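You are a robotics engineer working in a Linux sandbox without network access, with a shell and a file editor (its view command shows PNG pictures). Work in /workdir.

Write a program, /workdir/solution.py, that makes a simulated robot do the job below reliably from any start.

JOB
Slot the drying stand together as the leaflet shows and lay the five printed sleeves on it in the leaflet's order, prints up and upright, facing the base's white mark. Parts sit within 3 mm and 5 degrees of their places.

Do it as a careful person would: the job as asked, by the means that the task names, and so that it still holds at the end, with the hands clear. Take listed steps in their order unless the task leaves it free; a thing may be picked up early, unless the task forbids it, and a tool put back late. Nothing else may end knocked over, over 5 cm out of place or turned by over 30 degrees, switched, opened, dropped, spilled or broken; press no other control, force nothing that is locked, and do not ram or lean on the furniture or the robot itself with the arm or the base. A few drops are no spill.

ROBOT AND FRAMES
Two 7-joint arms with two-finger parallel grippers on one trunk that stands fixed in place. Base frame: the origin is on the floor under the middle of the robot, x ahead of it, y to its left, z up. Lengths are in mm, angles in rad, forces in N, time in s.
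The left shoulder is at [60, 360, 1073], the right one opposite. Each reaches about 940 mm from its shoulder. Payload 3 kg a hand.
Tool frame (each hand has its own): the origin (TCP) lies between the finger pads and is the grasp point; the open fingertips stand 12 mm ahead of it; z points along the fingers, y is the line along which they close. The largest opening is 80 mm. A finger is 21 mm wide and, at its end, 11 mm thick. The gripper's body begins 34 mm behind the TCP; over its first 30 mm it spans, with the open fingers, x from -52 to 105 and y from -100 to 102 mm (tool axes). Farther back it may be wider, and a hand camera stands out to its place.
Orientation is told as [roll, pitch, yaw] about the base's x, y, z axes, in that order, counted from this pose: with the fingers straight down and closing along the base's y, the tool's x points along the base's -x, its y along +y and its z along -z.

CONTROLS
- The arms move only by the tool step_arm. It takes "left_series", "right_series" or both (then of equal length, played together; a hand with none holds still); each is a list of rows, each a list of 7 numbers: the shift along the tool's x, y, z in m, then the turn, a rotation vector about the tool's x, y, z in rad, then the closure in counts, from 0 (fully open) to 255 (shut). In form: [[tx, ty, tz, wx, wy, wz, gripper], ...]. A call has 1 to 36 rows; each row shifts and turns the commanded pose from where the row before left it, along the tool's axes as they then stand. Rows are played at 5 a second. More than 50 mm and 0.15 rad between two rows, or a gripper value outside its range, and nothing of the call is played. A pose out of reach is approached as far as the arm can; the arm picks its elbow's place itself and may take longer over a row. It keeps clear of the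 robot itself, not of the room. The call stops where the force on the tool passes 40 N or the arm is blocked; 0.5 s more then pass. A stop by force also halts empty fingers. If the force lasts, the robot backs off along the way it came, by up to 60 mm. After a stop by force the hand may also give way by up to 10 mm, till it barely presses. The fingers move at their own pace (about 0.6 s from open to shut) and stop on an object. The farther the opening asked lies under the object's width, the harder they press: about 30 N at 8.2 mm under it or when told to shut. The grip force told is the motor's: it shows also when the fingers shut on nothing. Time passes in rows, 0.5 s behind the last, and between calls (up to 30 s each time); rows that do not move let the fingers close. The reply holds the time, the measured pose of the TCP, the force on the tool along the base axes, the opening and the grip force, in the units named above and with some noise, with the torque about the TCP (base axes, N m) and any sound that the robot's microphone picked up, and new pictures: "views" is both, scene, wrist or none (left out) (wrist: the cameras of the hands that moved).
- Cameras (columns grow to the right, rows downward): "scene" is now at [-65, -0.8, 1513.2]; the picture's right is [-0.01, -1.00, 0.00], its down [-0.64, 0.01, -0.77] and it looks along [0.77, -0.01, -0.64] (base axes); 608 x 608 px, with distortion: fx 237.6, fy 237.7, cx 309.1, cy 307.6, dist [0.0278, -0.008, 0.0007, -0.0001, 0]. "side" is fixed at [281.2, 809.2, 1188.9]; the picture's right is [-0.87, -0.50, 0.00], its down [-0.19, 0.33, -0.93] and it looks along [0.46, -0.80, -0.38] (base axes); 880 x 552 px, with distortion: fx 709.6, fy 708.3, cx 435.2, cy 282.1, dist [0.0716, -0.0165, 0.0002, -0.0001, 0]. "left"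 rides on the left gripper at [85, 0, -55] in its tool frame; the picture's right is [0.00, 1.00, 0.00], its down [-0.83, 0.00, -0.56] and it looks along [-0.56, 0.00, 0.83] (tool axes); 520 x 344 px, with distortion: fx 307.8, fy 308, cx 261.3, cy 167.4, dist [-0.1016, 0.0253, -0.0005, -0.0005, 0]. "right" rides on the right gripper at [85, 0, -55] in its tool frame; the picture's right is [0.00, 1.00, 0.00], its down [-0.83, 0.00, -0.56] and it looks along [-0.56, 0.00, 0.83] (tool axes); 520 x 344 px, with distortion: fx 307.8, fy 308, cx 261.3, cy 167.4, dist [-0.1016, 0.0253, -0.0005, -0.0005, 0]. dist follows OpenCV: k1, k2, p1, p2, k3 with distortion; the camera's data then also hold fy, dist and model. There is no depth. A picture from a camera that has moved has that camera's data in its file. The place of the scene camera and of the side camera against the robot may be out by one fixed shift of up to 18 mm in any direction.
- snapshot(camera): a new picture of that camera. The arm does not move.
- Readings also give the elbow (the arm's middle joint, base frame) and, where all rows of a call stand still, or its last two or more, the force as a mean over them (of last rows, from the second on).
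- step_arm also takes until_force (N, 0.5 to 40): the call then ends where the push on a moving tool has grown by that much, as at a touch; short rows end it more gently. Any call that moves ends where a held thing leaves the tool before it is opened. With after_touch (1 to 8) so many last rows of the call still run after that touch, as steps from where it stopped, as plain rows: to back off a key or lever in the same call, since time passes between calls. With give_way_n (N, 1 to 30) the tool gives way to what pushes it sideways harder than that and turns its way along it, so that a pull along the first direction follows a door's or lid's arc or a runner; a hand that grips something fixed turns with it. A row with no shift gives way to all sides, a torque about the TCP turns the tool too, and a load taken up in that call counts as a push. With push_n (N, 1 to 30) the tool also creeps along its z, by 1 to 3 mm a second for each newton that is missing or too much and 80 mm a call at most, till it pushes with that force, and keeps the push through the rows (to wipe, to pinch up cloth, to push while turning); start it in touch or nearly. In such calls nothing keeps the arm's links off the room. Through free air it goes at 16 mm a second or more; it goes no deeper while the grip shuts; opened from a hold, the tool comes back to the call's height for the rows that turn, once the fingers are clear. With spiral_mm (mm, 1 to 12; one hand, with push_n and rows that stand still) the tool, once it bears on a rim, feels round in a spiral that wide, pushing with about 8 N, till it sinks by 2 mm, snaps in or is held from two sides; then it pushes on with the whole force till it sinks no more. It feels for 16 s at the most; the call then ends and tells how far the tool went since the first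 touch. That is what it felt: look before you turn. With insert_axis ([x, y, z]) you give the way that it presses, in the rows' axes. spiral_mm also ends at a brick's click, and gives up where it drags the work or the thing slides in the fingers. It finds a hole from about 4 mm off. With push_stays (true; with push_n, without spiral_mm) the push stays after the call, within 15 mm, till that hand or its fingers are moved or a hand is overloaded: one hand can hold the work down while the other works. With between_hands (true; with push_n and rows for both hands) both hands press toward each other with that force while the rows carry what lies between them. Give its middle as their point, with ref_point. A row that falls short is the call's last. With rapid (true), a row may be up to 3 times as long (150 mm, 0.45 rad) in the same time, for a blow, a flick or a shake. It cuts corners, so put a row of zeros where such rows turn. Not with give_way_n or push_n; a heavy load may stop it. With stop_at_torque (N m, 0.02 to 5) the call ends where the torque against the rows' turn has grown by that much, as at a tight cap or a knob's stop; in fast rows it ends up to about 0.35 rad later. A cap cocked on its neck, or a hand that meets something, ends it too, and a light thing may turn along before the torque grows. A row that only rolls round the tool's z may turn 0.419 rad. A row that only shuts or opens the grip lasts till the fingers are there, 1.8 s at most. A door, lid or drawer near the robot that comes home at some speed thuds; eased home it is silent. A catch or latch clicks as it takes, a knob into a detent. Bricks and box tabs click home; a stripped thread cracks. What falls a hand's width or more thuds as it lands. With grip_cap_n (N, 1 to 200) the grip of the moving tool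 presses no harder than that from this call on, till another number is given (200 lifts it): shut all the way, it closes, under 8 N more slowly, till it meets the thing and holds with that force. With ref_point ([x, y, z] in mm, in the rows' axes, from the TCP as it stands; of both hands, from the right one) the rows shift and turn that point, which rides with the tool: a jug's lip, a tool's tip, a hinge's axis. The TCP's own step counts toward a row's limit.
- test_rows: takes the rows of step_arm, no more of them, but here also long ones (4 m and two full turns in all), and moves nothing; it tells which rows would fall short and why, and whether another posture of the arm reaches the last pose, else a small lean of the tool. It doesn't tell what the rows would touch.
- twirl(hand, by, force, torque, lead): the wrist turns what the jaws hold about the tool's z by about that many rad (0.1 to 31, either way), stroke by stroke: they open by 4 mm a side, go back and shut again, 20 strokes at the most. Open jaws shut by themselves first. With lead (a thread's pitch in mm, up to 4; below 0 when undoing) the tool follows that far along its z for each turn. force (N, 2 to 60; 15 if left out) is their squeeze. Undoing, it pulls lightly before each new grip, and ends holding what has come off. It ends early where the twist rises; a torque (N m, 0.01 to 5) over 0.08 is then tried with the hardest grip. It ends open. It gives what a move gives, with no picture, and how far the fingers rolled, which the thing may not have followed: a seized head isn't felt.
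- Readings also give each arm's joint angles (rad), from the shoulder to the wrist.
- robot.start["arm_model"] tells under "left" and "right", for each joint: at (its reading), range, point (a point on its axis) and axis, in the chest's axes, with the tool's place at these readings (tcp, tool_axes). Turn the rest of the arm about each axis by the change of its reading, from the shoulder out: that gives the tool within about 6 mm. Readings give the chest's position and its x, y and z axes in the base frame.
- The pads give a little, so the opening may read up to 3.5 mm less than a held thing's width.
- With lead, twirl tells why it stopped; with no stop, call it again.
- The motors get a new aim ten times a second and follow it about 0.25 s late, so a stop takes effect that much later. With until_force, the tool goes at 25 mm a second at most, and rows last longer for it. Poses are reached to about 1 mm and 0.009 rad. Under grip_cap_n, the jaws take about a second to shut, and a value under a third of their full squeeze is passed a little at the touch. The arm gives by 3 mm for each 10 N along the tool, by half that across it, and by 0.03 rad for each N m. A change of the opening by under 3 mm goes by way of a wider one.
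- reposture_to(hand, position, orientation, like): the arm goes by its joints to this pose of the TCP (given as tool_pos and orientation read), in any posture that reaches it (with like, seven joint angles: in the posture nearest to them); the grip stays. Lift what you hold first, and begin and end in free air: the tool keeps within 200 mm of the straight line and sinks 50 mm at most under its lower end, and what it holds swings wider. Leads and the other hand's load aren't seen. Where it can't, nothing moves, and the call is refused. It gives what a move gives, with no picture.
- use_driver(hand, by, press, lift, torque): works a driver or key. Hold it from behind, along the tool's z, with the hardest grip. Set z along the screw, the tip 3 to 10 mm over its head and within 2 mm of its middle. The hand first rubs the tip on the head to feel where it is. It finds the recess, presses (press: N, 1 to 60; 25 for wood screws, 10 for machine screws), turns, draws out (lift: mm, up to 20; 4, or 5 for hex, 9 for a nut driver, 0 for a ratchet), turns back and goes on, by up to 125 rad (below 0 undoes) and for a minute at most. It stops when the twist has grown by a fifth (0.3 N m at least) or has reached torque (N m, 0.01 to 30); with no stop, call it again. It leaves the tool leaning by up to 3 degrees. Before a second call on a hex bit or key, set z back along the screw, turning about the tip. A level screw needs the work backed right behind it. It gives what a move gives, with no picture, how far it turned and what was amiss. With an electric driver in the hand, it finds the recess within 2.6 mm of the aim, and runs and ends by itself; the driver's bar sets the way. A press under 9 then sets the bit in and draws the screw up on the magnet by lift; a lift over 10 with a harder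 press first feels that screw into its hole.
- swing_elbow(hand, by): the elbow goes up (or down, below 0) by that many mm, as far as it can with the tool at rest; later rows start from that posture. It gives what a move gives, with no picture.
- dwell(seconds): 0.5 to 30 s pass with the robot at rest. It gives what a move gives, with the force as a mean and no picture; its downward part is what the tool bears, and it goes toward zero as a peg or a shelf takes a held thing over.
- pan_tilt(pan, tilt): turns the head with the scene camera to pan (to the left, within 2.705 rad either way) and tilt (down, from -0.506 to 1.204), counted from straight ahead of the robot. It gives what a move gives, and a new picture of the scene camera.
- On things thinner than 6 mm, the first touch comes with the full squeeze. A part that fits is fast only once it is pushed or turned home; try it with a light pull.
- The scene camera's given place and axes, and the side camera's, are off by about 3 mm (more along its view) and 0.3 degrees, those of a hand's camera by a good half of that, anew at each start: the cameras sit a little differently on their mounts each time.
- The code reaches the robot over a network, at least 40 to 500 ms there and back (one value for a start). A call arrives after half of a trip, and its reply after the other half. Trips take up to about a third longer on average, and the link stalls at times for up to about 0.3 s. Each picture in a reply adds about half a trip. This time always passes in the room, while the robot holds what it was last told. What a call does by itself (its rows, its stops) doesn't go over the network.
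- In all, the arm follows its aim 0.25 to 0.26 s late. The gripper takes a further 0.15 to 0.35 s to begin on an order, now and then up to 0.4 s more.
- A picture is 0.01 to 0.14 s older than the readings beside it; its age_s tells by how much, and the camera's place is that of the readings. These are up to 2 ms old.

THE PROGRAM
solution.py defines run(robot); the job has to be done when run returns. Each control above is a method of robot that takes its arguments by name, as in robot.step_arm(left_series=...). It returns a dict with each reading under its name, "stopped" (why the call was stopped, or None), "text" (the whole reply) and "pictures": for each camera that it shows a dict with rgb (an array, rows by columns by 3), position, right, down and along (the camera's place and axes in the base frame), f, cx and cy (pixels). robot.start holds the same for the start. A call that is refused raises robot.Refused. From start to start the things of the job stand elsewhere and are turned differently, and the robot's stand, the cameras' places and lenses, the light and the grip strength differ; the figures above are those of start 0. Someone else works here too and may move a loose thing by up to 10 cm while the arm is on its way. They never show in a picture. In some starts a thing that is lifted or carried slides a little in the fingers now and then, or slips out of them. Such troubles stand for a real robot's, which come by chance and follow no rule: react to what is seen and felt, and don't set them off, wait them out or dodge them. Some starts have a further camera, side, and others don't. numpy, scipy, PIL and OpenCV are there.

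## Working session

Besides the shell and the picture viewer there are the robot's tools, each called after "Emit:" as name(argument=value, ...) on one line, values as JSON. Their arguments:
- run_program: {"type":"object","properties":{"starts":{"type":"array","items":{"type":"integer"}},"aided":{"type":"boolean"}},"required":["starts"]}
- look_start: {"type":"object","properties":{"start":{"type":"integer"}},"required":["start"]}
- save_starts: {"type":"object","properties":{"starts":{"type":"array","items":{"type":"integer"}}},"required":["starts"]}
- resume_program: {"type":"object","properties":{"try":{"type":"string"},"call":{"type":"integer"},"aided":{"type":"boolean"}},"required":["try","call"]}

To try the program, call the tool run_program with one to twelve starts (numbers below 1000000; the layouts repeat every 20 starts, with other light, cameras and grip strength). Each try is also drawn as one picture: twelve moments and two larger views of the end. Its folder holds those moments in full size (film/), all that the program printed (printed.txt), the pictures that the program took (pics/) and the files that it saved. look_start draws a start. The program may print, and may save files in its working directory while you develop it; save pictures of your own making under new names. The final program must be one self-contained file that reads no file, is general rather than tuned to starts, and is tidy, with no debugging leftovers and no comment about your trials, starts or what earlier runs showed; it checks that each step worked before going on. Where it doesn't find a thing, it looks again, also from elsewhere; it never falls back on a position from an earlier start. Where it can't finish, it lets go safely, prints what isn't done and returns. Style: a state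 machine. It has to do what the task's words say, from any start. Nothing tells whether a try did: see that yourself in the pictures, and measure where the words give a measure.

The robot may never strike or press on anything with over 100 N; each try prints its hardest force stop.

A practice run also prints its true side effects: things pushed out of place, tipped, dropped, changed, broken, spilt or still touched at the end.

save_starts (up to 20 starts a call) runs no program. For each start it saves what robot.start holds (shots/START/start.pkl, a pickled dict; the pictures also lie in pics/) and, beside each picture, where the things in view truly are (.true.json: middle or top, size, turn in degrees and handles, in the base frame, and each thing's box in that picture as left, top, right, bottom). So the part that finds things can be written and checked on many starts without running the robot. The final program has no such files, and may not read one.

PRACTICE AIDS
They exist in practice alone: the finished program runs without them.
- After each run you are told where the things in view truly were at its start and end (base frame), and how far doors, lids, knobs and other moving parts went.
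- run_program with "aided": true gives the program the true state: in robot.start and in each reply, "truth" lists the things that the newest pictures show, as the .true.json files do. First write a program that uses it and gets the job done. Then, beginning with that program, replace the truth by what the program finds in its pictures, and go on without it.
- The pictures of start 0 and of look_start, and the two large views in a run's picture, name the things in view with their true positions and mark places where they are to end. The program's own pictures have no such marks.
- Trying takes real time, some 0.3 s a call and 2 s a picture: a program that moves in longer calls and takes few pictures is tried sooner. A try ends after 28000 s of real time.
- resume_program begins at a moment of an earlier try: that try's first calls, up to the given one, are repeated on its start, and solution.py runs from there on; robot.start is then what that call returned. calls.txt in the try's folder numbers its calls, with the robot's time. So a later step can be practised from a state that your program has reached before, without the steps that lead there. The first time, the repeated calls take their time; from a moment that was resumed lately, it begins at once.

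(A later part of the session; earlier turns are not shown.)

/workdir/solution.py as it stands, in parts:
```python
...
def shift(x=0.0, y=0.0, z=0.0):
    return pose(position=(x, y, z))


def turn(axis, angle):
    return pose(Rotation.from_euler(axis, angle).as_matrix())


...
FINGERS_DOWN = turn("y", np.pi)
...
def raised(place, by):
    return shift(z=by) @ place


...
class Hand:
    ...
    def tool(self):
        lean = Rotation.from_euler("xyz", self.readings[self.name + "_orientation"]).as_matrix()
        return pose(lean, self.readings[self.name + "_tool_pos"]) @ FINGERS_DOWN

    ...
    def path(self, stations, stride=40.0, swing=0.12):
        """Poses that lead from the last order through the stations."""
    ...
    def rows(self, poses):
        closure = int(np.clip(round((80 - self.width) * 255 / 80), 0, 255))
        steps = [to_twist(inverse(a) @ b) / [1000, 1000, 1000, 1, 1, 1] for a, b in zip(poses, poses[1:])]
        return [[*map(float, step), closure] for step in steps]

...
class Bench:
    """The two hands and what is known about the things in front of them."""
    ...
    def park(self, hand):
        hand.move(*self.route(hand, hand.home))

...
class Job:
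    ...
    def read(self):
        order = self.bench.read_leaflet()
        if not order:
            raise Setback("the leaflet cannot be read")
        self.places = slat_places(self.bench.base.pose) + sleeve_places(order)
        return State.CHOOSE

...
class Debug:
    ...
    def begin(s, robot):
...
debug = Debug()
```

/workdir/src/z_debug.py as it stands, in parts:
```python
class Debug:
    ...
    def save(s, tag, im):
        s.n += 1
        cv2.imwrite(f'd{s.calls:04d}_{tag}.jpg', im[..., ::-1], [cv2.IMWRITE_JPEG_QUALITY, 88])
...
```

Emit:
run_program(starts=[14], aided=true)

```text
start 14: the program ran to its end; ended at 813 s after 805 calls; force stops 0; side effects: dr guard0 is still touched; picture: runs/008_start14/film.png
truly, at the start (base frame, mm): stand base middle [517.0, -2.0, 753.0], turned -93.0 degrees; cross bearer middle [512.0, 274.0, 772.0], turned 0.0 degrees; cross bearer middle [512.0, 238.0, 772.0], turned 0.0 degrees; cross bearer middle [512.0, 202.0, 772.0], turned 0.0 degrees; toothed rail middle [512.0, 346.0, 776.0], turned 0.0 degrees; side guard middle [512.0, 418.0, 776.0], turned 0.0 degrees; toothed rail middle [512.0, 310.0, 776.0], turned 0.0 degrees; side guard middle [512.0, 382.0, 776.0], turned 0.0 degrees; orange printed sleeve middle [567.0, -340.0, 759.0], turned -93.0 degrees; green printed sleeve middle [363.0, -330.0, 759.0], turned -93.0 degrees; purple printed sleeve middle [635.0, -343.0, 759.0], turned -93.0 degrees; red printed sleeve middle [499.0, -337.0, 759.0], turned -93.0 degrees; blue printed sleeve middle [431.0, -333.0, 759.0], turned -93.0 degrees; sleeve board middle [499.0, -337.0, 749.0], turned -93.0 degrees; leaflet middle [841.0, -9.0, 873.0], turned -88.0 degrees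; slat board middle [512.0, 310.0, 749.0], turned -90.0 degrees
truly, at the end (base frame, mm): stand base middle [517.0, -2.0, 753.0], turned -93.0 degrees; cross bearer middle [417.0, 4.0, 779.0], turned -93.0 degrees; cross bearer middle [516.0, -2.0, 779.0], turned -93.0 degrees; cross bearer middle [616.0, -8.0, 779.0], turned -93.0 degrees; toothed rail middle [513.0, -72.0, 803.0], turned -3.0 degrees; side guard middle [434.0, 481.0, 1016.0], turned -180.0 degrees; toothed rail middle [520.0, 68.0, 803.0], turned -3.0 degrees; side guard middle [524.0, 131.0, 803.0], turned -3.0 degrees; orange printed sleeve middle [567.0, -340.0, 759.0], turned -93.0 degrees; green printed sleeve middle [363.0, -330.0, 759.0], turned -93.0 degrees; purple printed sleeve middle [635.0, -343.0, 759.0], turned -93.0 degrees; red printed sleeve middle [499.0, -337.0, 759.0], turned -93.0 degrees; blue printed sleeve middle [431.0, -333.0, 759.0], turned -93.0 degrees; sleeve board middle [499.0, -337.0, 749.0], turned -93.0 degrees; green t-shirt middle [548.0, 638.0, 766.0]; slat board middle [512.0, 310.0, 749.0], turned -90.0 degrees
calibrate: the left camera's views of the base do not agree
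align: the base is not to be made out
align: the base is not to be made out
align: the base is not to be made out
align: the base is not to be made out
align: the base is not to be made out
align: the base is not to be made out
not done: guard, blue, red, purple, green, orange
```

```bash
cd /workdir/runs/008_start14; ls | head -70 | tr '\n' ' '; grep -v '^     #' log.txt | cut -c1-260 | head -90
```

```text
calls.txt d0003_survey.jpg d0022_survey.jpg d0049_page.jpg d0055_inspect.jpg d0060_pick.jpg d0073_align.jpg d0086_check.jpg d0089_pick.jpg d0099_align.jpg d0112_check.jpg d0115_pick.jpg d0124_align.jpg d0136_check.jpg d0139_pick.jpg d0150_align.jpg d0162_check.jpg d0256_pick.jpg d0268_align.jpg d0278_check.jpg d0281_pick.jpg d0292_align.jpg d0304_check.jpg d0759_pick.jpg d0773_align.jpg d0779_align.jpg d0785_align.jpg d0791_align.jpg d0797_align.jpg d0803_align.jpg film film.png log.txt pics printed.txt solution.py SURVEY  call=0 t=0.0 wall=0
   locate base [('(526.0,-9.3,767.2|-93.3,0.0)', 0.82), ('(527.7,18.7,767.2|-92.9,0.0)', 0.64)]
   locate leaflet [('(817.5,-18.4,889.5|-85.4,61.9)', 0.86), ('(842.1,23.9,876.7|-88.5,62.0)', 0.51), ('(841.5,103.8,876.1|-89.3,62.0)', 0.45), ('(839.6,145.2,876.2|-88.0,62.0)', 0.45), ('(839.6,161.4,875.8|-87.5,62.0)', 0.37), ('(845.8,-152.6,876.1|-90.9,62.0
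CALIBRATE  call=3 t=6.5 wall=9
   base (526.2,-7.3,767.2|-93.5,0.0) 0.24 1116
   locate base [('(516.4,-6.4,767.0|-93.6,0.0)', 0.38), ('(517.1,5.8,766.8|-93.6,0.0)', 0.34), ('(514.6,-40.6,767.3|-93.5,0.0)', 0.25), ('(614.3,-12.4,767.0|-93.4,0.0)', 0.31)]
   calibrated left 6 (525.0,-5.1,765.4|-93.5,0.0) [ 1.266  3.583 -3.339  0.015 -0.01  -0.002] [0.26, 0.28, 0.14, 0.25, 0.35, 0.39]
   SETBACK the left camera's views of the base do not agree
RECOVER  call=15 t=35.0 wall=40
SURVEY  call=19 t=45.5 wall=48
   locate base [('(526.0,-9.0,767.3|-93.3,0.0)', 0.83), ('(527.7,18.6,767.1|-92.8,0.0)', 0.64)]
   locate leaflet [('(817.5,-18.4,889.5|-85.4,61.9)', 0.84), ('(823.8,-15.6,879.8|-89.5,62.0)', 0.83), ('(842.6,23.8,876.5|-88.4,62.0)', 0.5), ('(841.7,99.1,876.0|-89.3,62.0)', 0.4), ('(839.9,145.1,876.0|-88.0,62.0)', 0.43), ('(826.2,64.9,875.7|-88.0,62.0)', 0
CALIBRATE  call=22 t=50.8 wall=57
   base (525.3,-7.8,767.3|-93.8,0.0) 0.22 1088
   locate base [('(515.3,-4.5,766.4|-93.2,0.0)', 0.71), ('(513.4,-38.6,766.5|-93.1,0.0)', 0.43), ('(505.4,-3.4,766.9|-92.9,0.0)', 0.33), ('(529.3,-5.0,767.0|-93.2,0.0)', 0.28)]
   calibrated left 6 (516.8,-1.4,767.4|-93.3,0.0) [-0.053  2.047 -3.921 -0.003  0.    -0.001] [0.98, 0.99, 0.99, 1.0, 0.99, 0.93]
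   base (516.0,-1.3,767.4|-93.0,0.0) 0.39 1153
   locate base [('(515.7,-1.3,767.9|-93.0,0.0)', 0.45), ('(517.1,20.7,767.7|-91.7,0.0)', 0.25), ('(529.1,-1.1,768.3|-93.8,0.0)', 0.27), ('(513.8,-32.5,768.6|-93.3,0.0)', 0.38)]
   calibrated right 6 (516.8,-1.2,767.2|-93.2,0.0) [-1.135 -1.756  0.314  0.002  0.    -0.003] [0.95, 0.98, 0.98, 1.0, 0.95, 0.99]
READ  call=47 t=110.7 wall=118
   page 0.4888889 ['blue', 'red', 'purple', 'green', 'orange']
CHOOSE  call=49 t=116.4 wall=124
FIND bearer call=49 t=116.4 wall=124
   hints bearer [[ 526.  380.  776.]
 [ 271.   38.  776.]
 [ 271. -193.  776.]
 [ 271. -463.  776.]]
   inspect [('guard', '(512.0,381.4,748.5|-0.1,0.7)', array([  0.8 , 787.51])), ('guard', '(512.2,417.7,748.5|-0.1,0.3)', array([  0.91, 754.61])), ('rail', '(512.3,345.9,748.9|-0.1,0.1)', array([  0.81, 972.15])), ('rail', '(512.3,309.9,749.0|-0.1,0.1)', arra
   test_rows left hand would fall short: row 8, 9 (row 8: the arm would meet the other arm; short by 81.0 mm and 0.0 rad; another posture of the arm reaches the last pose)
   test_rows left hand would fall short: row 11, 12 (row 11: the arm would meet the other arm; short by 80.0 mm and 0.0 rad; another posture of the arm reaches the last pose)
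   plan bearer left grip [-15.    0.   37.5] [ 0.  0. -1.] slack [144, 132] gaps [2.1, 14.0]
PICK bearer call=58 t=130.4 wall=158
   pick bearer (511.6,201.4,748.5|-0.1,0.9) 0.94
CARRY bearer call=65 t=154.0 wall=172
   test_rows right hand would fall short: row 2 (row 2: the arm would meet the other arm; short by 63.0 mm and 0.105 rad; no clear posture reaches the last pose from here; it does with the tool turned by [0.471, -
   test_rows right hand would fall short: row 2 (row 2: the arm would meet the other arm; short by 19.0 mm and 0.035 rad; no clear posture reaches the last pose from here; it does with the tool turned by [0.244, -
ALIGN bearer call=71 t=170.2 wall=198
   locate bearer [('(616.6,-5.8,795.9|-93.1,0.5)', 0.88), ('(616.1,-16.0,795.9|-93.1,0.5)', 0.61)]
   held bearer moved [0.32 -0.13 0.42|-1.42 0.25 -0.03] 0.88 (0.8819448117708772, 294.73295820656745)
   truth held cross bearer [617.0, -6.0, 819.0] -93.0 0 mine [617.   -6.1 819.7] (616.6,-6.0,796.0|-93.1,1.1)
   base (517.0,-1.4,767.2|-93.1,0.0) 0.85 872
SEAT bearer call=73 t=170.2 wall=205
   over [0.21 -0.65 14.55|0.03 -0.08 -0.10]
   down [0.01 -0.40 0.48|-0.20 0.21 -0.10]
CHECK bearer call=83 t=189.2 wall=225
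   base (517.0,-1.5,767.2|-93.1,0.0) 0.86 1019
   check bearer [0.06 -0.38 0.18|-0.71 0.12 -0.02] 0.92
CHOOSE bearer call=86 t=191.4 wall=230
FIND bearer call=86 t=191.4 wall=230
   plan bearer left grip [ 0.   0.  37.5] [-0.  0. -1.] slack [147, 208] gaps [2.0, 14.0]
PICK bearer call=87 t=191.4 wall=233
   pick bearer (511.7,237.8,748.6|179.9,0.6) 0.94
CARRY bearer call=94 t=210.0 wall=248
ALIGN bearer call=97 t=217.8 wall=259
   locate bearer [('(517.3,-2.8,797.1|86.6,0.5)', 0.82), ('(516.7,-13.0,797.0|86.7,0.4)', 0.65)]
   held bearer moved [0.40 0.23 0.54|0.37 -0.22 -0.06] 0.82 (0.6920728603719981, 278.0714228210329)
   truth held cross bearer [517.0, -3.0, 819.0] -93.0 1 mine [517.2  -2.8 820.7] (517.1,-2.6,796.9|86.6,0.5)
   base (516.5,-1.1,767.2|-93.0,0.0) 0.84 607
SEAT bearer call=99 t=217.8 wall=263
   over [-0.35 -0.56 14.47|-0.03 0.00 0.07]
   down [0.23 -0.65 0.78|-0.20 -0.11 -0.10]
CHECK bearer call=109 t=236.3 wall=280
   base (516.8,-1.2,767.2|-93.1,0.0) 0.85 947
   check bearer [-0.18 0.74 0.52|0.97 -0.08 -0.20] 0.92
CHOOSE bearer call=112 t=238.2 wall=284
FIND bearer call=112 t=238.2 wall=284
   plan bearer left grip [ 0.   0.  37.5] [ 0.  0. -1.] slack [140, 182] gaps [1.6, 14.0]
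PICK bearer call=113 t=238.2 wall=287
   pick bearer (512.0,273.8,748.5|-0.1,0.5) 0.91
CARRY bearer call=119 t=255.3 wall=301
ALIGN bearer call=122 t=263.0 wall=311
   locate bearer [('(416.8,3.1,797.5|-92.8,0.5)', 0.88), ('(416.3,-7.0,797.4|-92.8,0.5)', 0.56)]
   held bearer moved [-0.72 -0.04 0.24|-0.96 0.20 -0.12] 0.88 (0.8644911721415, 274.6217837194077)
   truth held cross bearer [417.0, 3.0, 821.0] -93.0 0 mine [417.2   3.1 821.3] (416.8,3.1,797.5|-92.9,1.0)
   base (517.0,-1.1,767.2|-93.2,0.0) 0.94 444
SEAT bearer call=124 t=263.0 wall=314
   over [-0.05 0.28 14.86|-0.05 0.04 -0.20]
   down [0.32 0.70 11.76|-0.05 0.04 -0.20]
   spiral [-0.10 -0.71 0.37|0.29 0.22 -0.08]
CHECK bearer call=133 t=283.1 wall=336
   base (517.0,-1.3,767.2|-93.3,0.0) 0.94 314
   check bearer [-0.36 -0.33 -0.17|-0.10 0.15 -0.08] 0.92
CHOOSE bearer call=136 t=284.9 wall=341
FIND rail call=136 t=284.9 wall=341
   plan rail left grip [17.7  0.  44.5] [ 0.  0. -1.] slack [151, 233] gaps [2.2, 4.6]
PICK rail call=137 t=284.9 wall=343
   pick rail (512.2,310.1,748.9|-0.0,0.2) 0.87
CARRY rail call=144 t=302.0 wall=356
ALIGN rail call=148 t=315.9 wall=377
   locate rail [('(519.1,69.8,836.3|-3.2,0.1)', 0.88), ('(510.0,70.2,836.5|-3.3,0.2)', 0.41)]
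```

View /workdir/runs/008_start14/film.png

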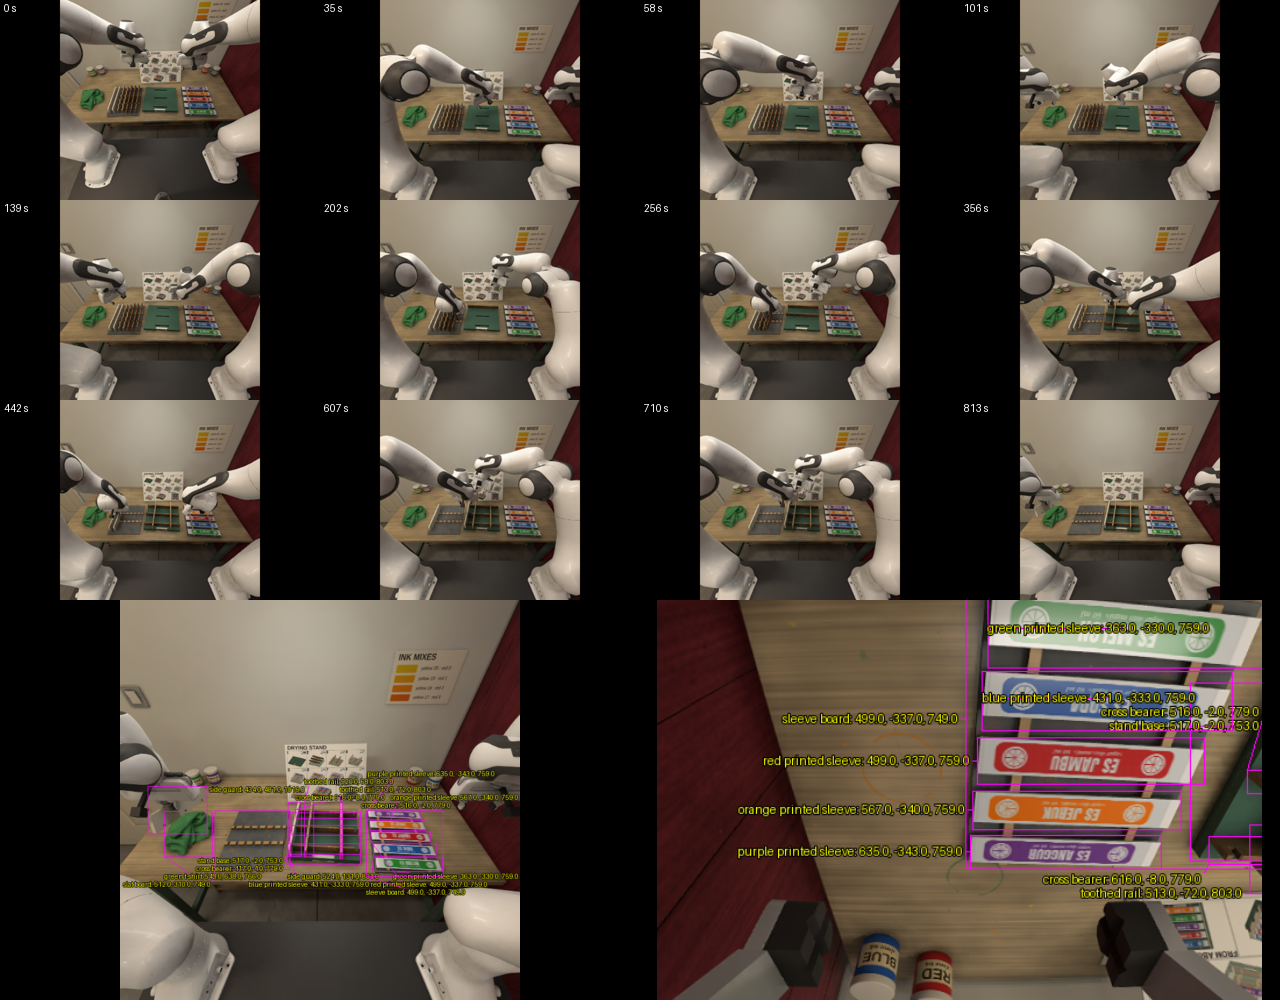

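```bash
cd /workdir/runs/008_start14; grep -v '^     #' log.txt | grep -v test_rows | cut -c1-200 | sed -n '84,135p'; grep test_rows log.txt | cut -c1-110 | sed 's/[0-9.]\+/N/g' | sort | uniq -c | sort -rn | head -5; sed -n '/^PICK bearer call=113/,/^CHOOSE/p' log.txt | grep '#' | cut -c1-420
```

```text
CARRY rail call=144 t=302.0 wall=356
ALIGN rail call=148 t=315.9 wall=377
   locate rail [('(519.1,69.8,836.3|-3.2,0.1)', 0.88), ('(510.0,70.2,836.5|-3.3,0.2)', 0.41)]
   held rail moved [-0.47 0.26 1.01|0.38 -0.06 0.03] 0.88 (0.793908537518713, 279.2929334112621)
   truth held toothed rail [519.0, 71.0, 863.0] -3.0 0 mine [519.1  69.8 864. ] (519.1,69.9,836.3|-3.2,0.2)
   base (516.5,-1.5,767.2|-93.3,0.0) 0.96 222
SEAT rail call=150 t=315.9 wall=380
   over [0.25 0.03 31.35|0.18 0.05 0.07]
   down [1.00 -0.70 11.27|-0.11 -0.23 0.18]
   spiral [0.79 -0.26 1.40|-0.17 -0.12 -0.10]
CHECK rail call=159 t=335.1 wall=410
   base (516.6,-1.3,767.2|-93.2,0.0) 0.98 172
   check rail [0.91 0.75 0.19|0.15 -0.16 -0.13] 0.92
CHOOSE rail call=162 t=337.0 wall=415
FIND rail call=162 t=337.0 wall=415
   plan rail left grip [67.7  0.  50.5] [-0.36  0.   -0.93] slack [194, 52] gaps [2.4, 23.6]
PICK rail call=254 t=337.0 wall=572
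   pick rail (512.5,346.1,748.9|-0.1,0.1) 0.95
CARRY rail call=262 t=400.5 wall=587
ALIGN rail call=266 t=412.9 wall=600
   locate rail [('(512.4,-72.2,834.6|-3.0,0.6)', 0.89), ('(504.3,-71.7,834.6|-3.2,0.2)', 0.37)]
   held rail moved [-0.77 0.05 0.06|0.65 0.04 0.12] 0.89 (0.9186381366654728, 355.81780964097715)
   truth held toothed rail [512.0, -73.0, 862.0] -3.0 0 mine [512.4 -72.5 862.4] (512.4,-72.1,834.6|-3.0,0.6)
   base (516.6,-1.4,767.2|-93.2,0.0) 0.79 332
SEAT rail call=268 t=412.9 wall=604
   over [-0.29 -0.10 31.24|0.05 -0.09 0.21]
   down [-0.36 -0.68 0.48|-0.11 0.03 -0.02]
CHECK rail call=275 t=429.3 wall=620
   base (516.5,-1.3,767.2|-93.2,0.0) 0.79 363
   check rail [-0.16 -0.38 0.20|0.25 -0.05 -0.18] 0.9
CHOOSE rail call=278 t=431.2 wall=624
FIND guard call=278 t=431.2 wall=624
   plan guard left grip [ 0.  0. 46.] [ 0.  0. -1.] slack [131, 192] gaps [2.1, 5.0]
PICK guard call=279 t=431.2 wall=626
   pick guard (512.2,381.6,748.6|-0.1,0.7) 1.0
CARRY guard call=286 t=448.8 wall=640
ALIGN guard call=290 t=456.8 wall=653
   locate guard [('(522.5,132.9,833.5|-3.2,1.0)', 0.85), ('(533.3,132.2,833.4|-3.2,0.9)', 0.57)]
   held guard moved [-0.06 0.35 0.82|1.25 0.17 0.01] 0.85 (0.7645786902585047, 280.41172799735045)
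   truth held side guard [522.0, 134.0, 860.0] -3.0 0 mine [522.7 132.3 861.5] (522.5,133.0,833.5|-3.1,1.4)
   base (516.9,-1.6,767.2|-93.0,0.0) 0.91 170
SEAT guard call=292 t=456.8 wall=656
   over [0.01 0.09 31.10|-0.21 0.03 -0.08]
   down [0.55 0.52 15.70|-0.21 0.09 -0.08]
   spiral [0.30 -1.53 0.89|0.54 -0.20 -0.31]
CHECK guard call=301 t=481.8 wall=695
   base (516.4,-1.6,767.2|-93.3,0.0) 0.9 92
   check guard [-0.31 -0.17 0.15|0.50 -0.17 0.02] 0.98
CHOOSE guard call=304 t=483.6 wall=699
FIND guard call=304 t=483.6 wall=699
   plan guard left grip [45.  0. 46.] [-0.36  0.   -0.93] slack [48, 198] gaps [30.0, 14.2]
PICK guard call=757 t=483.6 wall=1618
    117    test_rows left hand would fall short: row N, N, N (row N: the arm would meet the other arm; short by N
    114    test_rows left hand would fall short: row N, N, N (row N: the arm would meet the other arm; short by N 
     64    test_rows left hand would fall short: row N, N, N, N, N (row N: the arm would meet the other arm; short by
     53    test_rows left hand would fall short: row N, N, N, N (row N: the arm would meet the other arm; short by N
     35    test_rows left hand would fall short: row N, N, N, N (row N: the arm would meet the other arm; short by 
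     #114 left n=19 to [511.9 273.9 846. ] err [-2.9 -0.4  0.8] [0.01 0.16 0.24] F[ 0.  -0.2  0.3] open 14.8 g0.0   
     #116 left n=2 to [512.  274.1 812. ] err [-0.1  0.8  0.2] [0.06 0.16 0.21] F[ 0.4 -0.7  0.1] open 14.8 g0.0   
     #117 left n=9 to [512.  274.1 786. ] err [ 2.   0.4 -0.5] [0.06 0.16 0.21] F[ 0.1  0.2 -0.8] open 14.8 g0.1 {'until_force': 6}  
     #118 left n=3 to [512.  274.1 786. ] err [ 2.   0.3 -0.4] [ 0.06  0.16 -0.07] F[0.4 0.2 0.1] open 8.5 g25.6   
     #119 left n=5 to [512.  274.1 811. ] err [ 3.4  0.9 -1.7] [ 0.06  0.16 -0.19] F[-0.4 -0.4 -0.9] open 8.5 g25.0   
     #120 left n=21 to [417.2   2.2 834.4] err [-0.1 -1.7  0. ] [-0.15  0.07  0.31] F[ 0.2  0.  -1. ] open 8.5 g24.6   
     #122 right n=4 to [ 532.2 -111.1  947.6] err [-1.6 -1.5 -0.1] [-0.05  0.03 -0.16] F[-0.8 -0.8  0.8] open 79.9 g0.1   
     #125 left n=2 to [416.8   2.1 834.2] err [ 0.1 -1.4  0.2] [0.05 0.05 0.32] F[ 0.5 -0.3 -0.1] open 8.5 g25.0   
     #126 left n=6 to [416.8   2.1 808.2] err [-0.5 -1.   0.7] [0.05 0.05 0.32] F[ 0.  -0.9 -0.7] open 8.5 g25.2 {'until_force': 5}  
     #127 left n=2 to [416.8   2.1 807.2] err [-0.5 -0.8  0.6] [0.05 0.05 0.32] F[-0.4  0.4 -1.3] open 8.5 g24.9   
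     #128 left n=2 to [416.8   2.1 807.2] err [-0.6  0.   0.5] [ 0.05  0.05 -0.2 ] F[ 0.7 -0.3 -0.2] open 8.5 g24.9   
     #129 left n=2 to [416.8   2.1 807.2] err [0.3 0.  0.4] [ 0.05  0.05 -0.2 ] F[ 1.5 -0.8 -0.5] open 8.5 g25.0   
     #130 left n=6 to [416.8   2.1 790.2] err [ 0.7 -0.4 14.3] [ 0.05  0.05 -0.2 ] F[ 0.3 -0.3 -0.7] open 8.5 g25.0 {'until_force': 8} stopped in row 3 (left hand): the force on the tool changed by as much as was asked; the commanded pose now lies on the row's line, as far along as the tool got 
     #131 left n=3 to [417.5   1.7 804.5] err [ -1.6   0.4 -11.4] [ 0.15 -0.35  0.11] F[0.8 0.2 1.2] open 8.5 g25.1 {'push_n': 10, 'spiral_mm': 3, 'insert_axis': [1.207122607186889e-16, -0.016999181178498725, 0.9998555034800081]} stopped in row 3 (left hand): it sank and bears again, or is held from two sides; the commanded pose is now the measured one t: 279.3
     #132 left n=3 to [415.9   2.1 793.1] err [0. 0. 0.] [ 0.06 -0.    0.11] F[0.1 0.2 0.5] open 15.4 g0.0   
     #133 left n=4 to [415.3   2.1 818.1] err [0.3 0.7 0. ] [ 0.06 -0.    0.11] F[0.  0.3 0.3] open 15.4 g0.0   
     #134 left n=4 to [415.3   2.1 903.1] err [ 0.5 -0.9 -1.7] [-0.18 -0.16  0.11] F[0.5 0.3 0.1] open 79.8 g0.1   
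```

```bash
cd /workdir/runs/008_start14; python3 -c "
from PIL import Image
fs=['d0073_align.jpg','d0304_check.jpg','d0773_align.jpg']
M=Image.new('RGB',(1560,516*3))
for i,f in enumerate(fs): M.paste(Image.open(f),(0,516*i))
M.save('/workdir/dev/m.png')"
```

```text
(no output)
```

View /workdir/dev/m.png

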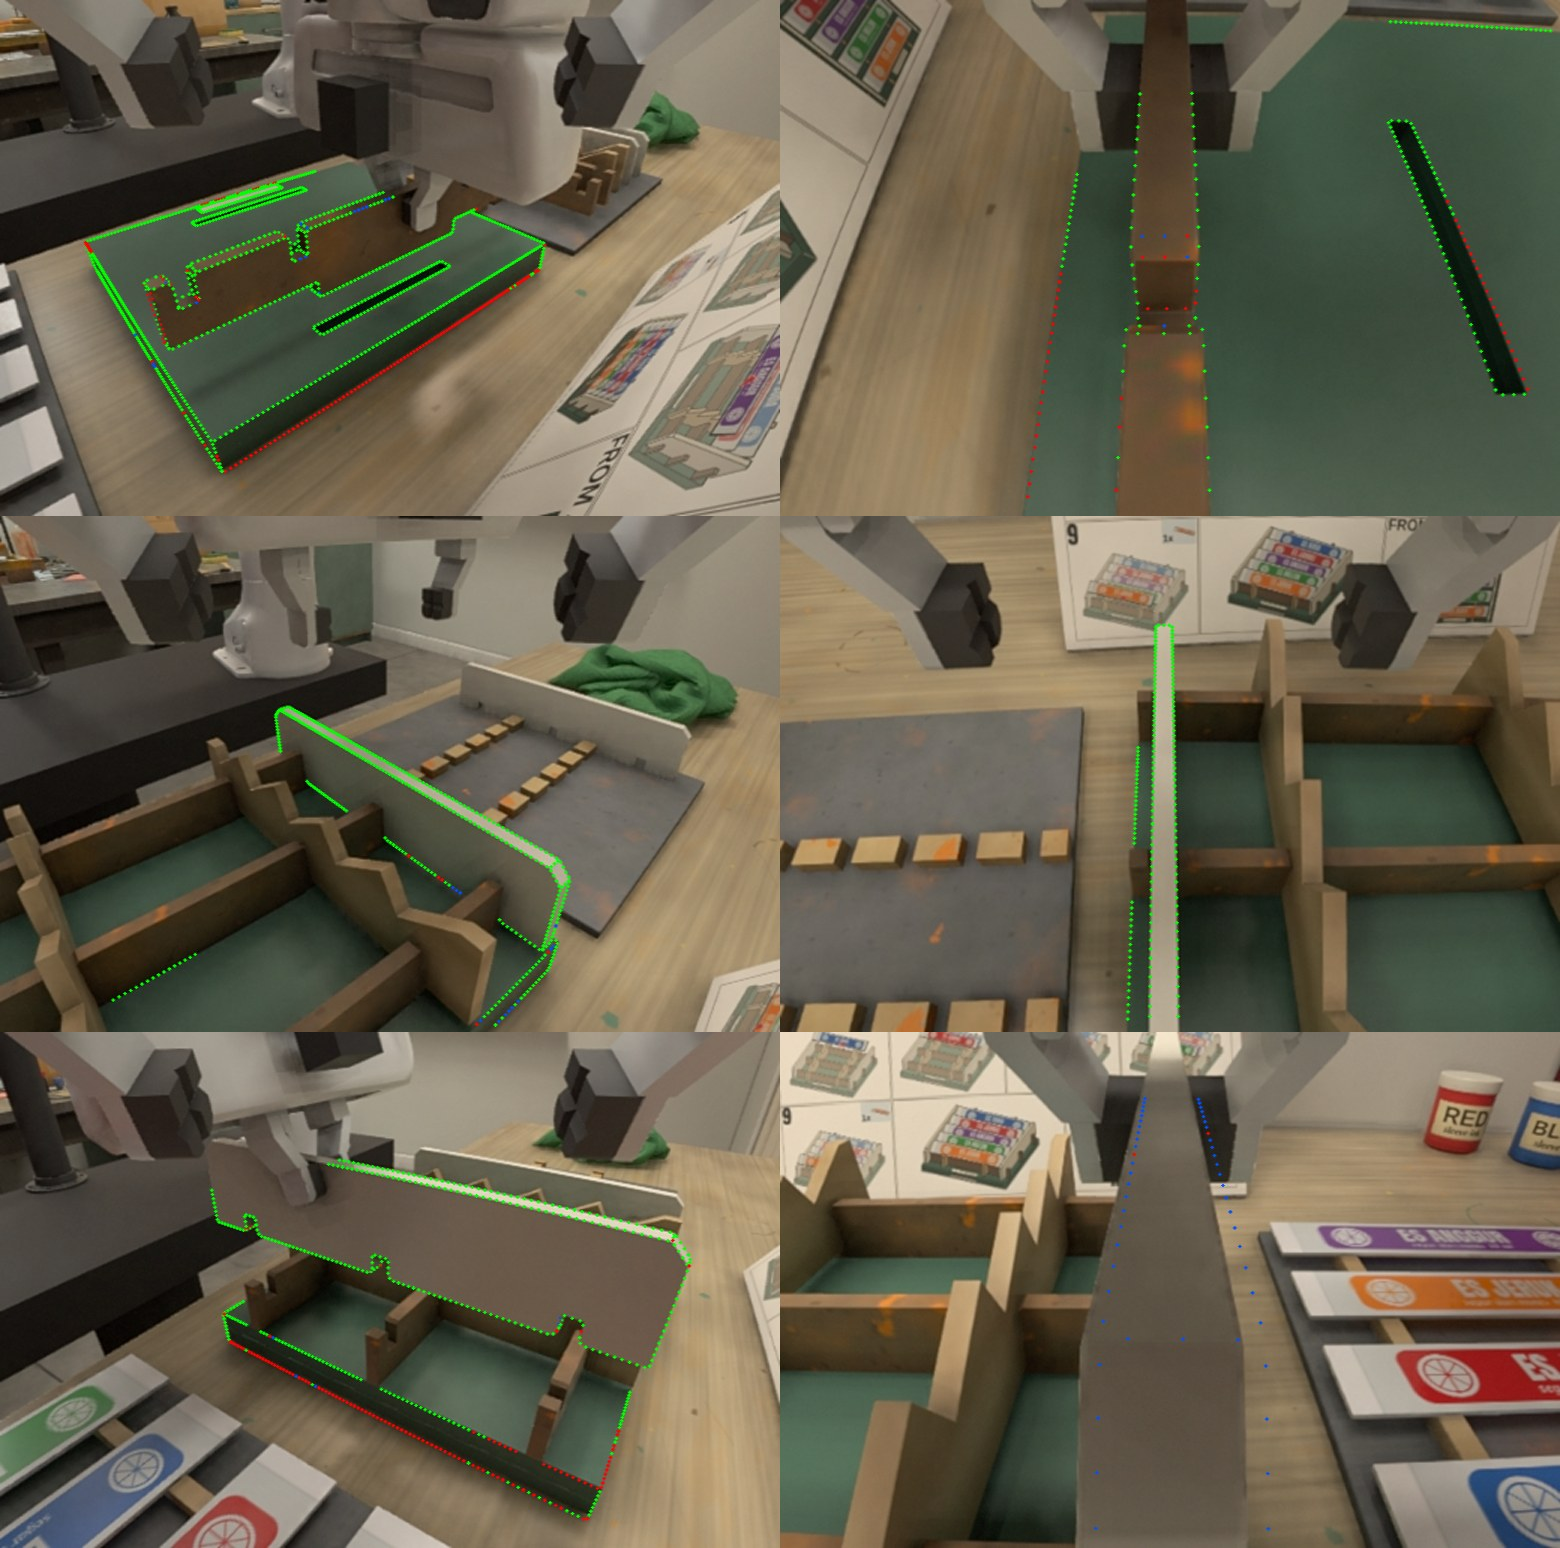

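```bash
cd /workdir/runs/008_start14; grep '^     #' log.txt | sed 's/F\[.*g[0-9.]* //' | cut -c1-130 | sed -n '18,100p'; grep -m3 -n "" calls.txt | cut -c1-300
```

```text
     #29 left n=13 to [526.4  -4.5 977.6] err [-1.3 -0.4  0.6] [-0.28 -0.19 -0.03]   
     #31 left n=6 to [536.3  94.7 927. ] err [-0.6 -1.1  1.1] [-0.15  0.01  0.28]   
     #33 left n=25 to [517.7 -14.4 909.1] err [ 0.3 -0.  -0.1] [-0.16  0.04  0.2 ]   
     #35 left n=16 to [ 400.  480. 1050.] err [-0.9  0.3 -0.3] [-0.11  0.11  0.11]   
     #36 right n=14 to [ 485.4   -5.1 1005.2] err [ 0.5 -1.  -2.6] [ 0.16  0.06 -0.07]   
     #38 right n=7 to [419.9 -12.7 908.1] err [-1.   0.1  3.2] [-0.1  -0.08 -0.16]   
     #40 right n=13 to [496.9 -27.3 886.1] err [ 2.4  1.  -0.6] [0.14 0.04 0.15]   
     #42 right n=13 to [517.3  -6.  977.8] err [-0.7 -0.3  0. ] [ 0.02  0.11 -0.18]   
     #44 right n=6 to [ 526.7 -105.2  927.2] err [-0.3 -1.   0.2] [-0.16  0.21  0.02]   
     #46 right n=25 to [508.6   4.  909.3] err [-1.1 -0.6 -0.2] [-0.17  0.05 -0.03]   
     #48 right n=13 to [ 658.2 -154.3  930.6] err [-0.8 -1.1 -0.7] [-0.49  0.13 -0.22]   
     #50 left n=5 to [454.1 376.8 994.6] err [ 0.1  0.2 -0. ] [ 0.11  0.1  -0.14]   
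     #52 left n=9 to [ 475.8  437.6 1003.5] err [-1.3 -1.1  0. ] [-0.24  0.17  0.3 ]   
     #54 left n=17 to [ 480.8  318.  1003.5] err [-0.6 -1.8 -0.4] [0.13 0.05 0.09]   
     #59 left n=13 to [496.7 202.  845.9] err [-1.8 -1.   1.3] [0.18 0.16 0.07]   
     #61 left n=2 to [496.5 202.  812. ] err [-1.4 -1.4  1.2] [-0.13  0.17  0.11]   
     #62 left n=2 to [496.5 202.  812. ] err [ 0.5 -0.3  0.4] [-0.13  0.17  0.11]   
     #63 left n=9 to [496.5 202.  786. ] err [-0.  -0.1 -1.2] [-0.13  0.17  0.11] {'until_force': 6}  
     #64 left n=3 to [496.5 202.  786. ] err [ 0.7 -0.1 -0.7] [-0.02  0.05  0.11]   
     #65 left n=5 to [496.5 202.  811. ] err [-0.1 -0.  -0.6] [-0.13  0.17  0.11]   
     #66 right n=12 to [ 400. -480. 1050.] err [0.5 1.3 2.6] [-0.11 -0.11  0.11]   
     #67 left n=21 to [617.3   7.6 834.1] err [-0.2  1.  -1.7] [ 0.04 -0.42  0.11]   
     #71 right n=25 to [ 731.8 -121.9  947.6] err [-0.5 -1.9 -3.7] [-0.05  0.1  -0.14]   
     #74 left n=2 to [617.5   8.1 834. ] err [ 0.1  0.5 -1.3] [-0.08 -0.08 -0.1 ]   
     #75 left n=6 to [617.5   8.1 808. ] err [ 0.2  0.6 -1.2] [-0.08 -0.08 -0.1 ] {'until_force': 5}  
     #76 left n=2 to [617.5   8.1 807. ] err [-0.6 -0.3 -1.1] [-0.08 -0.02 -0.1 ]   
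     #77 left n=2 to [617.5   8.1 807. ] err [-0.7 -0.2 -0.3] [-0.08 -0.02 -0.1 ]   
     #78 left n=2 to [617.5   8.1 807. ] err [ 0.5  0.7 -0.3] [-0.08 -0.02 -0.1 ]   
     #79 left n=2 to [617.5   8.1 807. ] err [ 0.6 -0.2 -0.5] [-0.08 -0.02 -0.1 ]   
     #80 left n=2 to [617.5   8.1 807. ] err [-0.6 -0.1  0. ] [-0.08 -0.02 -0.1 ]   
     #81 left n=6 to [617.5   8.1 790. ] err [-0.2 -0.1  3. ] [ 0.22  0.19 -0.1 ] {'until_force': 8}  
     #82 left n=3 to [617.3   8.  793. ] err [-0.2  0.   0. ] [-0.01 -0.11  0.  ]   
     #83 left n=4 to [617.    8.1 818. ] err [-0.6 -0.6 -1.7] [-0.01 -0.11  0.  ]   
     #84 left n=4 to [617.    8.1 903. ] err [-0.5 -0.6 -1.4] [-0.07 -0.23  0.12]   
     #88 left n=19 to [511.7 238.  846.1] err [-1.9 -0.8 -1.5] [0.15 0.01 0.38]   
     #90 left n=2 to [511.6 238.2 812.1] err [-0.1  0.9 -1.4] [-0.34 -0.12 -0.07]   
     #91 left n=2 to [511.6 238.2 812.1] err [-0.2 -0.5 -0.1] [ 0.24 -0.07 -0.07]   
     #92 left n=9 to [511.6 238.2 786.1] err [ 1.7 -0.5  0.4] [ 0.12 -0.07 -0.07] {'until_force': 6}  
     #93 left n=3 to [511.6 238.2 786.1] err [ 1.7 -0.4  0.5] [ 0.24 -0.07 -0.07]   
     #94 left n=5 to [511.6 238.2 811.1] err [ 0.7  0.6 -0.3] [ 0.24 -0.07 -0.07]   
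     #95 left n=21 to [516.6  -3.1 835.3] err [ 0.2 -1.7 -0.9] [ 0.18 -0.06 -0.17]   
     #97 right n=4 to [ 632.2 -116.7  947.6] err [-1.  -0.6  1.2] [-0.05 -0.05 -0.18]   
     #100 left n=2 to [515.5  -2.8 834.7] err [ 0.6 -0.3 -0.8] [-0.   -0.03  0.13]   
     #101 left n=6 to [515.5  -2.8 808.7] err [ 0.1 -1.4 -0.2] [-0.   -0.03  0.13] {'until_force': 5}  
     #102 left n=2 to [515.5  -2.8 807.7] err [ 0.6 -1.5  0.1] [-0.   -0.03  0.13]   
     #103 left n=2 to [515.5  -2.8 807.7] err [ 0.8 -0.3 -0.2] [-0.   -0.03  0.13]   
     #104 left n=2 to [515.5  -2.8 807.7] err [ 0.8 -0.4 -0.3] [-0.   -0.03  0.13]   
     #105 left n=2 to [515.5  -2.8 807.7] err [-0.4 -0.4 -0.5] [-0.   -0.03 -0.39]   
     #106 left n=2 to [515.5  -2.8 807.7] err [ 0.5 -0.4 -0. ] [-0.   -0.03  0.07]   
     #107 left n=6 to [515.5  -2.8 790.7] err [0.5 0.1 3.3] [ 0.1 -0.2 -0.1] {'until_force': 8}  
     #108 left n=3 to [516.   -2.7 794. ] err [ 0.  -0.1  0. ] [ 0.    0.   -0.11]   
     #109 left n=4 to [515.7  -2.6 819. ] err [-0.5 -0.1 -3.2] [-0.11  0.01 -0.11]   
     #110 left n=4 to [515.2  -2.7 900.8] err [0.3 0.3 0.7] [-0.11  0.18  0.51]   
     #114 left n=19 to [511.9 273.9 846. ] err [-2.9 -0.4  0.8] [0.01 0.16 0.24]   
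     #116 left n=2 to [512.  274.1 812. ] err [-0.1  0.8  0.2] [0.06 0.16 0.21]   
     #117 left n=9 to [512.  274.1 786. ] err [ 2.   0.4 -0.5] [0.06 0.16 0.21] {'until_force': 6}  
     #118 left n=3 to [512.  274.1 786. ] err [ 2.   0.3 -0.4] [ 0.06  0.16 -0.07]   
     #119 left n=5 to [512.  274.1 811. ] err [ 3.4  0.9 -1.7] [ 0.06  0.16 -0.19]   
     #120 left n=21 to [417.2   2.2 834.4] err [-0.1 -1.7  0. ] [-0.15  0.07  0.31]   
     #122 right n=4 to [ 532.2 -111.1  947.6] err [-1.6 -1.5 -0.1] [-0.05  0.03 -0.16]   
     #125 left n=2 to [416.8   2.1 834.2] err [ 0.1 -1.4  0.2] [0.05 0.05 0.32]   
     #126 left n=6 to [416.8   2.1 808.2] err [-0.5 -1.   0.7] [0.05 0.05 0.32] {'until_force': 5}  
     #127 left n=2 to [416.8   2.1 807.2] err [-0.5 -0.8  0.6] [0.05 0.05 0.32]   
     #128 left n=2 to [416.8   2.1 807.2] err [-0.6  0.   0.5] [ 0.05  0.05 -0.2 ]   
     #129 left n=2 to [416.8   2.1 807.2] err [0.3 0.  0.4] [ 0.05  0.05 -0.2 ]   
     #130 left n=6 to [416.8   2.1 790.2] err [ 0.7 -0.4 14.3] [ 0.05  0.05 -0.2 ] as the tool got 
     #131 left n=3 to [417.5   1.7 804.5] err [ -1.6   0.4 -11.4] [ 0.15 -0.35  0.11] {'push_n': 10, 'spiral_mm': 3, 'insert_axis'
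     #132 left n=3 to [415.9   2.1 793.1] err [0. 0. 0.] [ 0.06 -0.    0.11]   
     #133 left n=4 to [415.3   2.1 818.1] err [0.3 0.7 0. ] [ 0.06 -0.    0.11]   
     #134 left n=4 to [415.3   2.1 903.1] err [ 0.5 -0.9 -1.7] [-0.18 -0.16  0.11]   
     #138 left n=18 to [529.9 309.9 853.5] err [-0.   0.5 -1.8] [-0.01  0.18  0.12]   
     #140 left n=2 to [529.9 310.2 819.5] err [ 0.9 -0.1 -1.3] [ 0.09  0.06 -0.08]   
     #141 left n=2 to [529.9 310.2 819.5] err [-0.3 -0.4 -0.3] [0.09 0.06 0.03]   
     #142 left n=9 to [529.9 310.2 793.5] err [-0.8  0.6  0.7] [-0.03  0.06  0.03] {'until_force': 6}  
     #143 left n=3 to [529.9 310.2 793.5] err [-0.8  0.6  0.8] [-0.03  0.06  0.03]   
     #144 left n=5 to [529.9 310.2 818.5] err [-1.   0.7 -0.2] [0.09 0.06 0.03]   
     #145 right n=25 to [ 400. -480. 1050.] err [-1.4  0.4  0.4] [-0.23  0.   -0.23]   
     #146 left n=13 to [538.   68.2 878.6] err [-1.4  1.2  2. ] [-0.2   0.12  0.03]   
     #148 right n=14 to [439.5 -72.5 971.1] err [-2.4 -2.3 -0.9] [-0.06  0.16 -0.14]   
     #151 left n=2 to [538.   68.5 877.9] err [ 0.7  0.2 -0.3] [0.12 0.04 0.07]   
     #152 left n=6 to [538.   68.5 851.9] err [-0.3 -0.3 -0.6] [0.18 0.04 0.07] {'until_force': 5}  
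     #153 left n=2 to [538.   68.5 850.9] err [-0.2 -0.5 -0.6] [0.18 0.04 0.07]   
     #154 left n=2 to [538.   68.5 850.9] err [ 0.7 -0.4 -0.8] [0.18 0.04 0.07]   
1:1 3.0 s step_arm
2:2 6.5 s step_arm
3:3 8.1 s pan_tilt
```

```bash
cd /workdir; cat > dev/exp.py <<'E'
import glob,sys
s=''.join(open(f).read() for f in sorted(glob.glob('/workdir/src/[a-z]_*.py')))
s+='\n\n'+open(sys.argv[1]).read()
compile(s,'solution.py','exec'); open('/workdir/solution.py','w').write(s)
E
cat > /tmp/e1.py <<'E'
def run(robot):
    debug.begin(robot); b=Bench(robot); h=b.hands[0]; b.park(b.hands[1])
    f=open('out.txt','w')
    aim=h.aim
    def go(poses,**k):
        r=robot.step_arm(left_series=h.rows(poses),views='none',**k); h.readings.update(r); h.aim=poses[-1]
        return (h.tool[:3,3]-h.aim[:3,3]).round(1).tolist()
    A=shift(512,274,900)@FINGERS_DOWN; B=shift(450,20,950)@turn('z',-1.57)@FINGERS_DOWN
    for stride in (40,15):
        for T in (A,B,raised(A,20),raised(B,-20)):
            p=h.path([T],stride,stride*.003)[:37]; out=[go(p)]
            for i in range(4): out.append(go([h.aim]*2))
            print(stride,*out,file=f)
    for T in (A,B):
        go(h.path([T])); go([h.aim]*6)
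        for ax in range(3):
            out=[];p0=h.tool[:3,3]
            for d in [.3]*8+[-.3]*8:
                go([h.aim,shift(*(np.eye(3)[ax]*d))@h.aim]); out.append(round(float((h.tool[:3,3]-p0)[ax]),1))
            print('steps',ax,out,file=f)
        out=[]
        for i in range(12): out.append(go(h.path([raised(h.aim,-3)],3),until_force=5))
        print('descent',*out,file=f)
E
python3 dev/exp.py /tmp/e1.py
```

```text
(no output)
```

Emit:
run_program(starts=[14], aided=true)

```text
start 14: the program ran to its end; ended at 239 s after 165 calls; force stops 0; side effects: none; picture: runs/009_start14/film.png
truly, at the start (base frame, mm): stand base middle [517.0, -2.0, 753.0], turned -93.0 degrees; cross bearer middle [512.0, 274.0, 772.0], turned 0.0 degrees; cross bearer middle [512.0, 238.0, 772.0], turned 0.0 degrees; cross bearer middle [512.0, 202.0, 772.0], turned 0.0 degrees; toothed rail middle [512.0, 346.0, 776.0], turned 0.0 degrees; side guard middle [512.0, 418.0, 776.0], turned 0.0 degrees; toothed rail middle [512.0, 310.0, 776.0], turned 0.0 degrees; side guard middle [512.0, 382.0, 776.0], turned 0.0 degrees; orange printed sleeve middle [567.0, -340.0, 759.0], turned -93.0 degrees; green printed sleeve middle [363.0, -330.0, 759.0], turned -93.0 degrees; purple printed sleeve middle [635.0, -343.0, 759.0], turned -93.0 degrees; red printed sleeve middle [499.0, -337.0, 759.0], turned -93.0 degrees; blue printed sleeve middle [431.0, -333.0, 759.0], turned -93.0 degrees; sleeve board middle [499.0, -337.0, 749.0], turned -93.0 degrees; leaflet middle [841.0, -9.0, 873.0], turned -88.0 degrees; slat board middle [512.0, 310.0, 749.0], turned -90.0 degrees
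truly, at the end (base frame, mm): stand base middle [517.0, -2.0, 753.0], turned -93.0 degrees; cross bearer middle [512.0, 274.0, 772.0], turned 0.0 degrees; cross bearer middle [512.0, 238.0, 772.0], turned 0.0 degrees; cross bearer middle [512.0, 202.0, 772.0], turned 0.0 degrees; toothed rail middle [512.0, 346.0, 776.0], turned 0.0 degrees; side guard middle [512.0, 418.0, 776.0], turned 0.0 degrees; toothed rail middle [512.0, 310.0, 776.0], turned 0.0 degrees; side guard middle [512.0, 382.0, 776.0], turned 0.0 degrees; orange printed sleeve middle [567.0, -340.0, 759.0], turned -93.0 degrees; green printed sleeve middle [363.0, -330.0, 759.0], turned -93.0 degrees; purple printed sleeve middle [635.0, -343.0, 759.0], turned -93.0 degrees; red printed sleeve middle [499.0, -337.0, 759.0], turned -93.0 degrees; blue printed sleeve middle [431.0, -333.0, 759.0], turned -93.0 degrees; slat board middle [512.0, 310.0, 749.0], turned -90.0 degrees; sleeve board middle [499.0, -337.0, 749.0], turned -93.0 degrees; leaflet middle [841.0, -9.0, 873.0], turned -88.0 degrees
```

```bash
cd /workdir; cat runs/009_start14/out.txt
```

```text
40 [0.8, 1.3, 0.1] [1.1, 1.1, 0.2] [1.1, 1.1, 0.3] [1.1, 1.1, 0.3] [1.1, 1.1, 0.3]
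40 [-0.5, 0.3, 0.8] [-0.5, 0.5, 0.7] [-0.5, 0.5, 0.7] [-0.5, 0.5, 0.7] [-0.5, 0.5, 0.7]
40 [1.1, -0.6, 1.6] [0.8, -0.8, 1.8] [0.8, -0.8, 1.7] [0.8, -0.8, 1.7] [0.8, -0.8, 1.8]
40 [-0.1, -0.7, 1.2] [-0.1, -0.8, 1.2] [-0.1, -0.8, 1.2] [-0.1, -0.8, 1.2] [-0.1, -0.8, 1.2]
15 [0.1, -0.8, -0.8] [0.0, -0.9, -0.8] [0.0, -0.9, -0.8] [0.0, -0.9, -0.8] [0.0, -0.9, -0.8]
15 [0.5, 0.4, -3.8] [0.5, 0.5, -3.3] [0.5, 0.5, -3.4] [0.5, 0.5, -3.4] [0.5, 0.5, -3.4]
15 [0.4, -0.2, -3.3] [0.3, -0.4, -3.2] [0.3, -0.4, -3.2] [0.3, -0.4, -3.2] [0.3, -0.4, -3.2]
15 [0.9, -0.2, -2.9] [0.9, -0.2, -2.9] [0.9, -0.2, -2.9] [0.9, -0.2, -2.9] [0.9, -0.2, -2.9]
steps 0 [0.0, 0.0, 0.0, 0.0, 1.3, 1.2, 1.2, 2.5, 2.5, 2.5, 1.1, 1.2, 1.0, 1.0, 0.3, 0.4]
steps 1 [1.1, 1.1, 1.1, 1.1, 2.1, 2.0, 2.0, 2.9, 2.8, 2.1, 2.1, 2.1, 2.1, 0.8, 0.9, 0.9]
steps 2 [0.0, 0.1, 0.1, 0.1, 1.1, 1.6, 1.5, 2.5, 2.4, 2.4, 1.4, 1.4, 0.6, 0.5, 0.5, -0.6]
descent [0.5, -1.1, -2.0] [-0.5, -1.2, -3.2] [0.0, -0.9, -3.2] [0.0, -0.6, -2.4] [0.0, -0.8, -2.6] [0.0, -0.6, -2.4] [-0.2, -0.8, -2.2] [-0.1, -0.8, -2.7] [0.0, -0.6, -2.1] [0.0, -0.8, -2.4] [0.0, -0.7, -2.6] [-0.4, -0.7, -3.2]
steps 0 [0.0, 0.0, -0.2, -0.2, -0.2, -0.2, 1.0, 0.9, 0.9, 0.9, 1.6, 0.5, 0.6, 0.6, -0.7, -0.6]
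steps 1 [0.0, 1.1, 1.0, 1.0, 1.0, 2.0, 2.0, 3.1, 3.1, 2.1, 1.3, 1.3, 1.3, 1.3, 0.1, 0.2]
steps 2 [0.0, 0.0, 0.0, 0.0, 1.0, 0.9, 2.1, 1.9, 1.9, 1.0, 1.1, 1.1, 1.1, -0.1, 0.0, 0.0]
descent [0.3, -1.5, -2.5] [-0.3, -0.5, -2.2] [-0.4, -1.4, -2.9] [-0.3, -1.2, -2.7] [-0.3, -1.5, -3.3] [-0.4, -1.3, -2.8] [-0.1, -0.5, -2.3] [0.2, -0.5, -2.5] [-0.2, -0.5, -2.8] [-0.3, -0.5, -2.9] [-0.2, -0.8, -3.1] [0.5, -0.7, -2.4]
```

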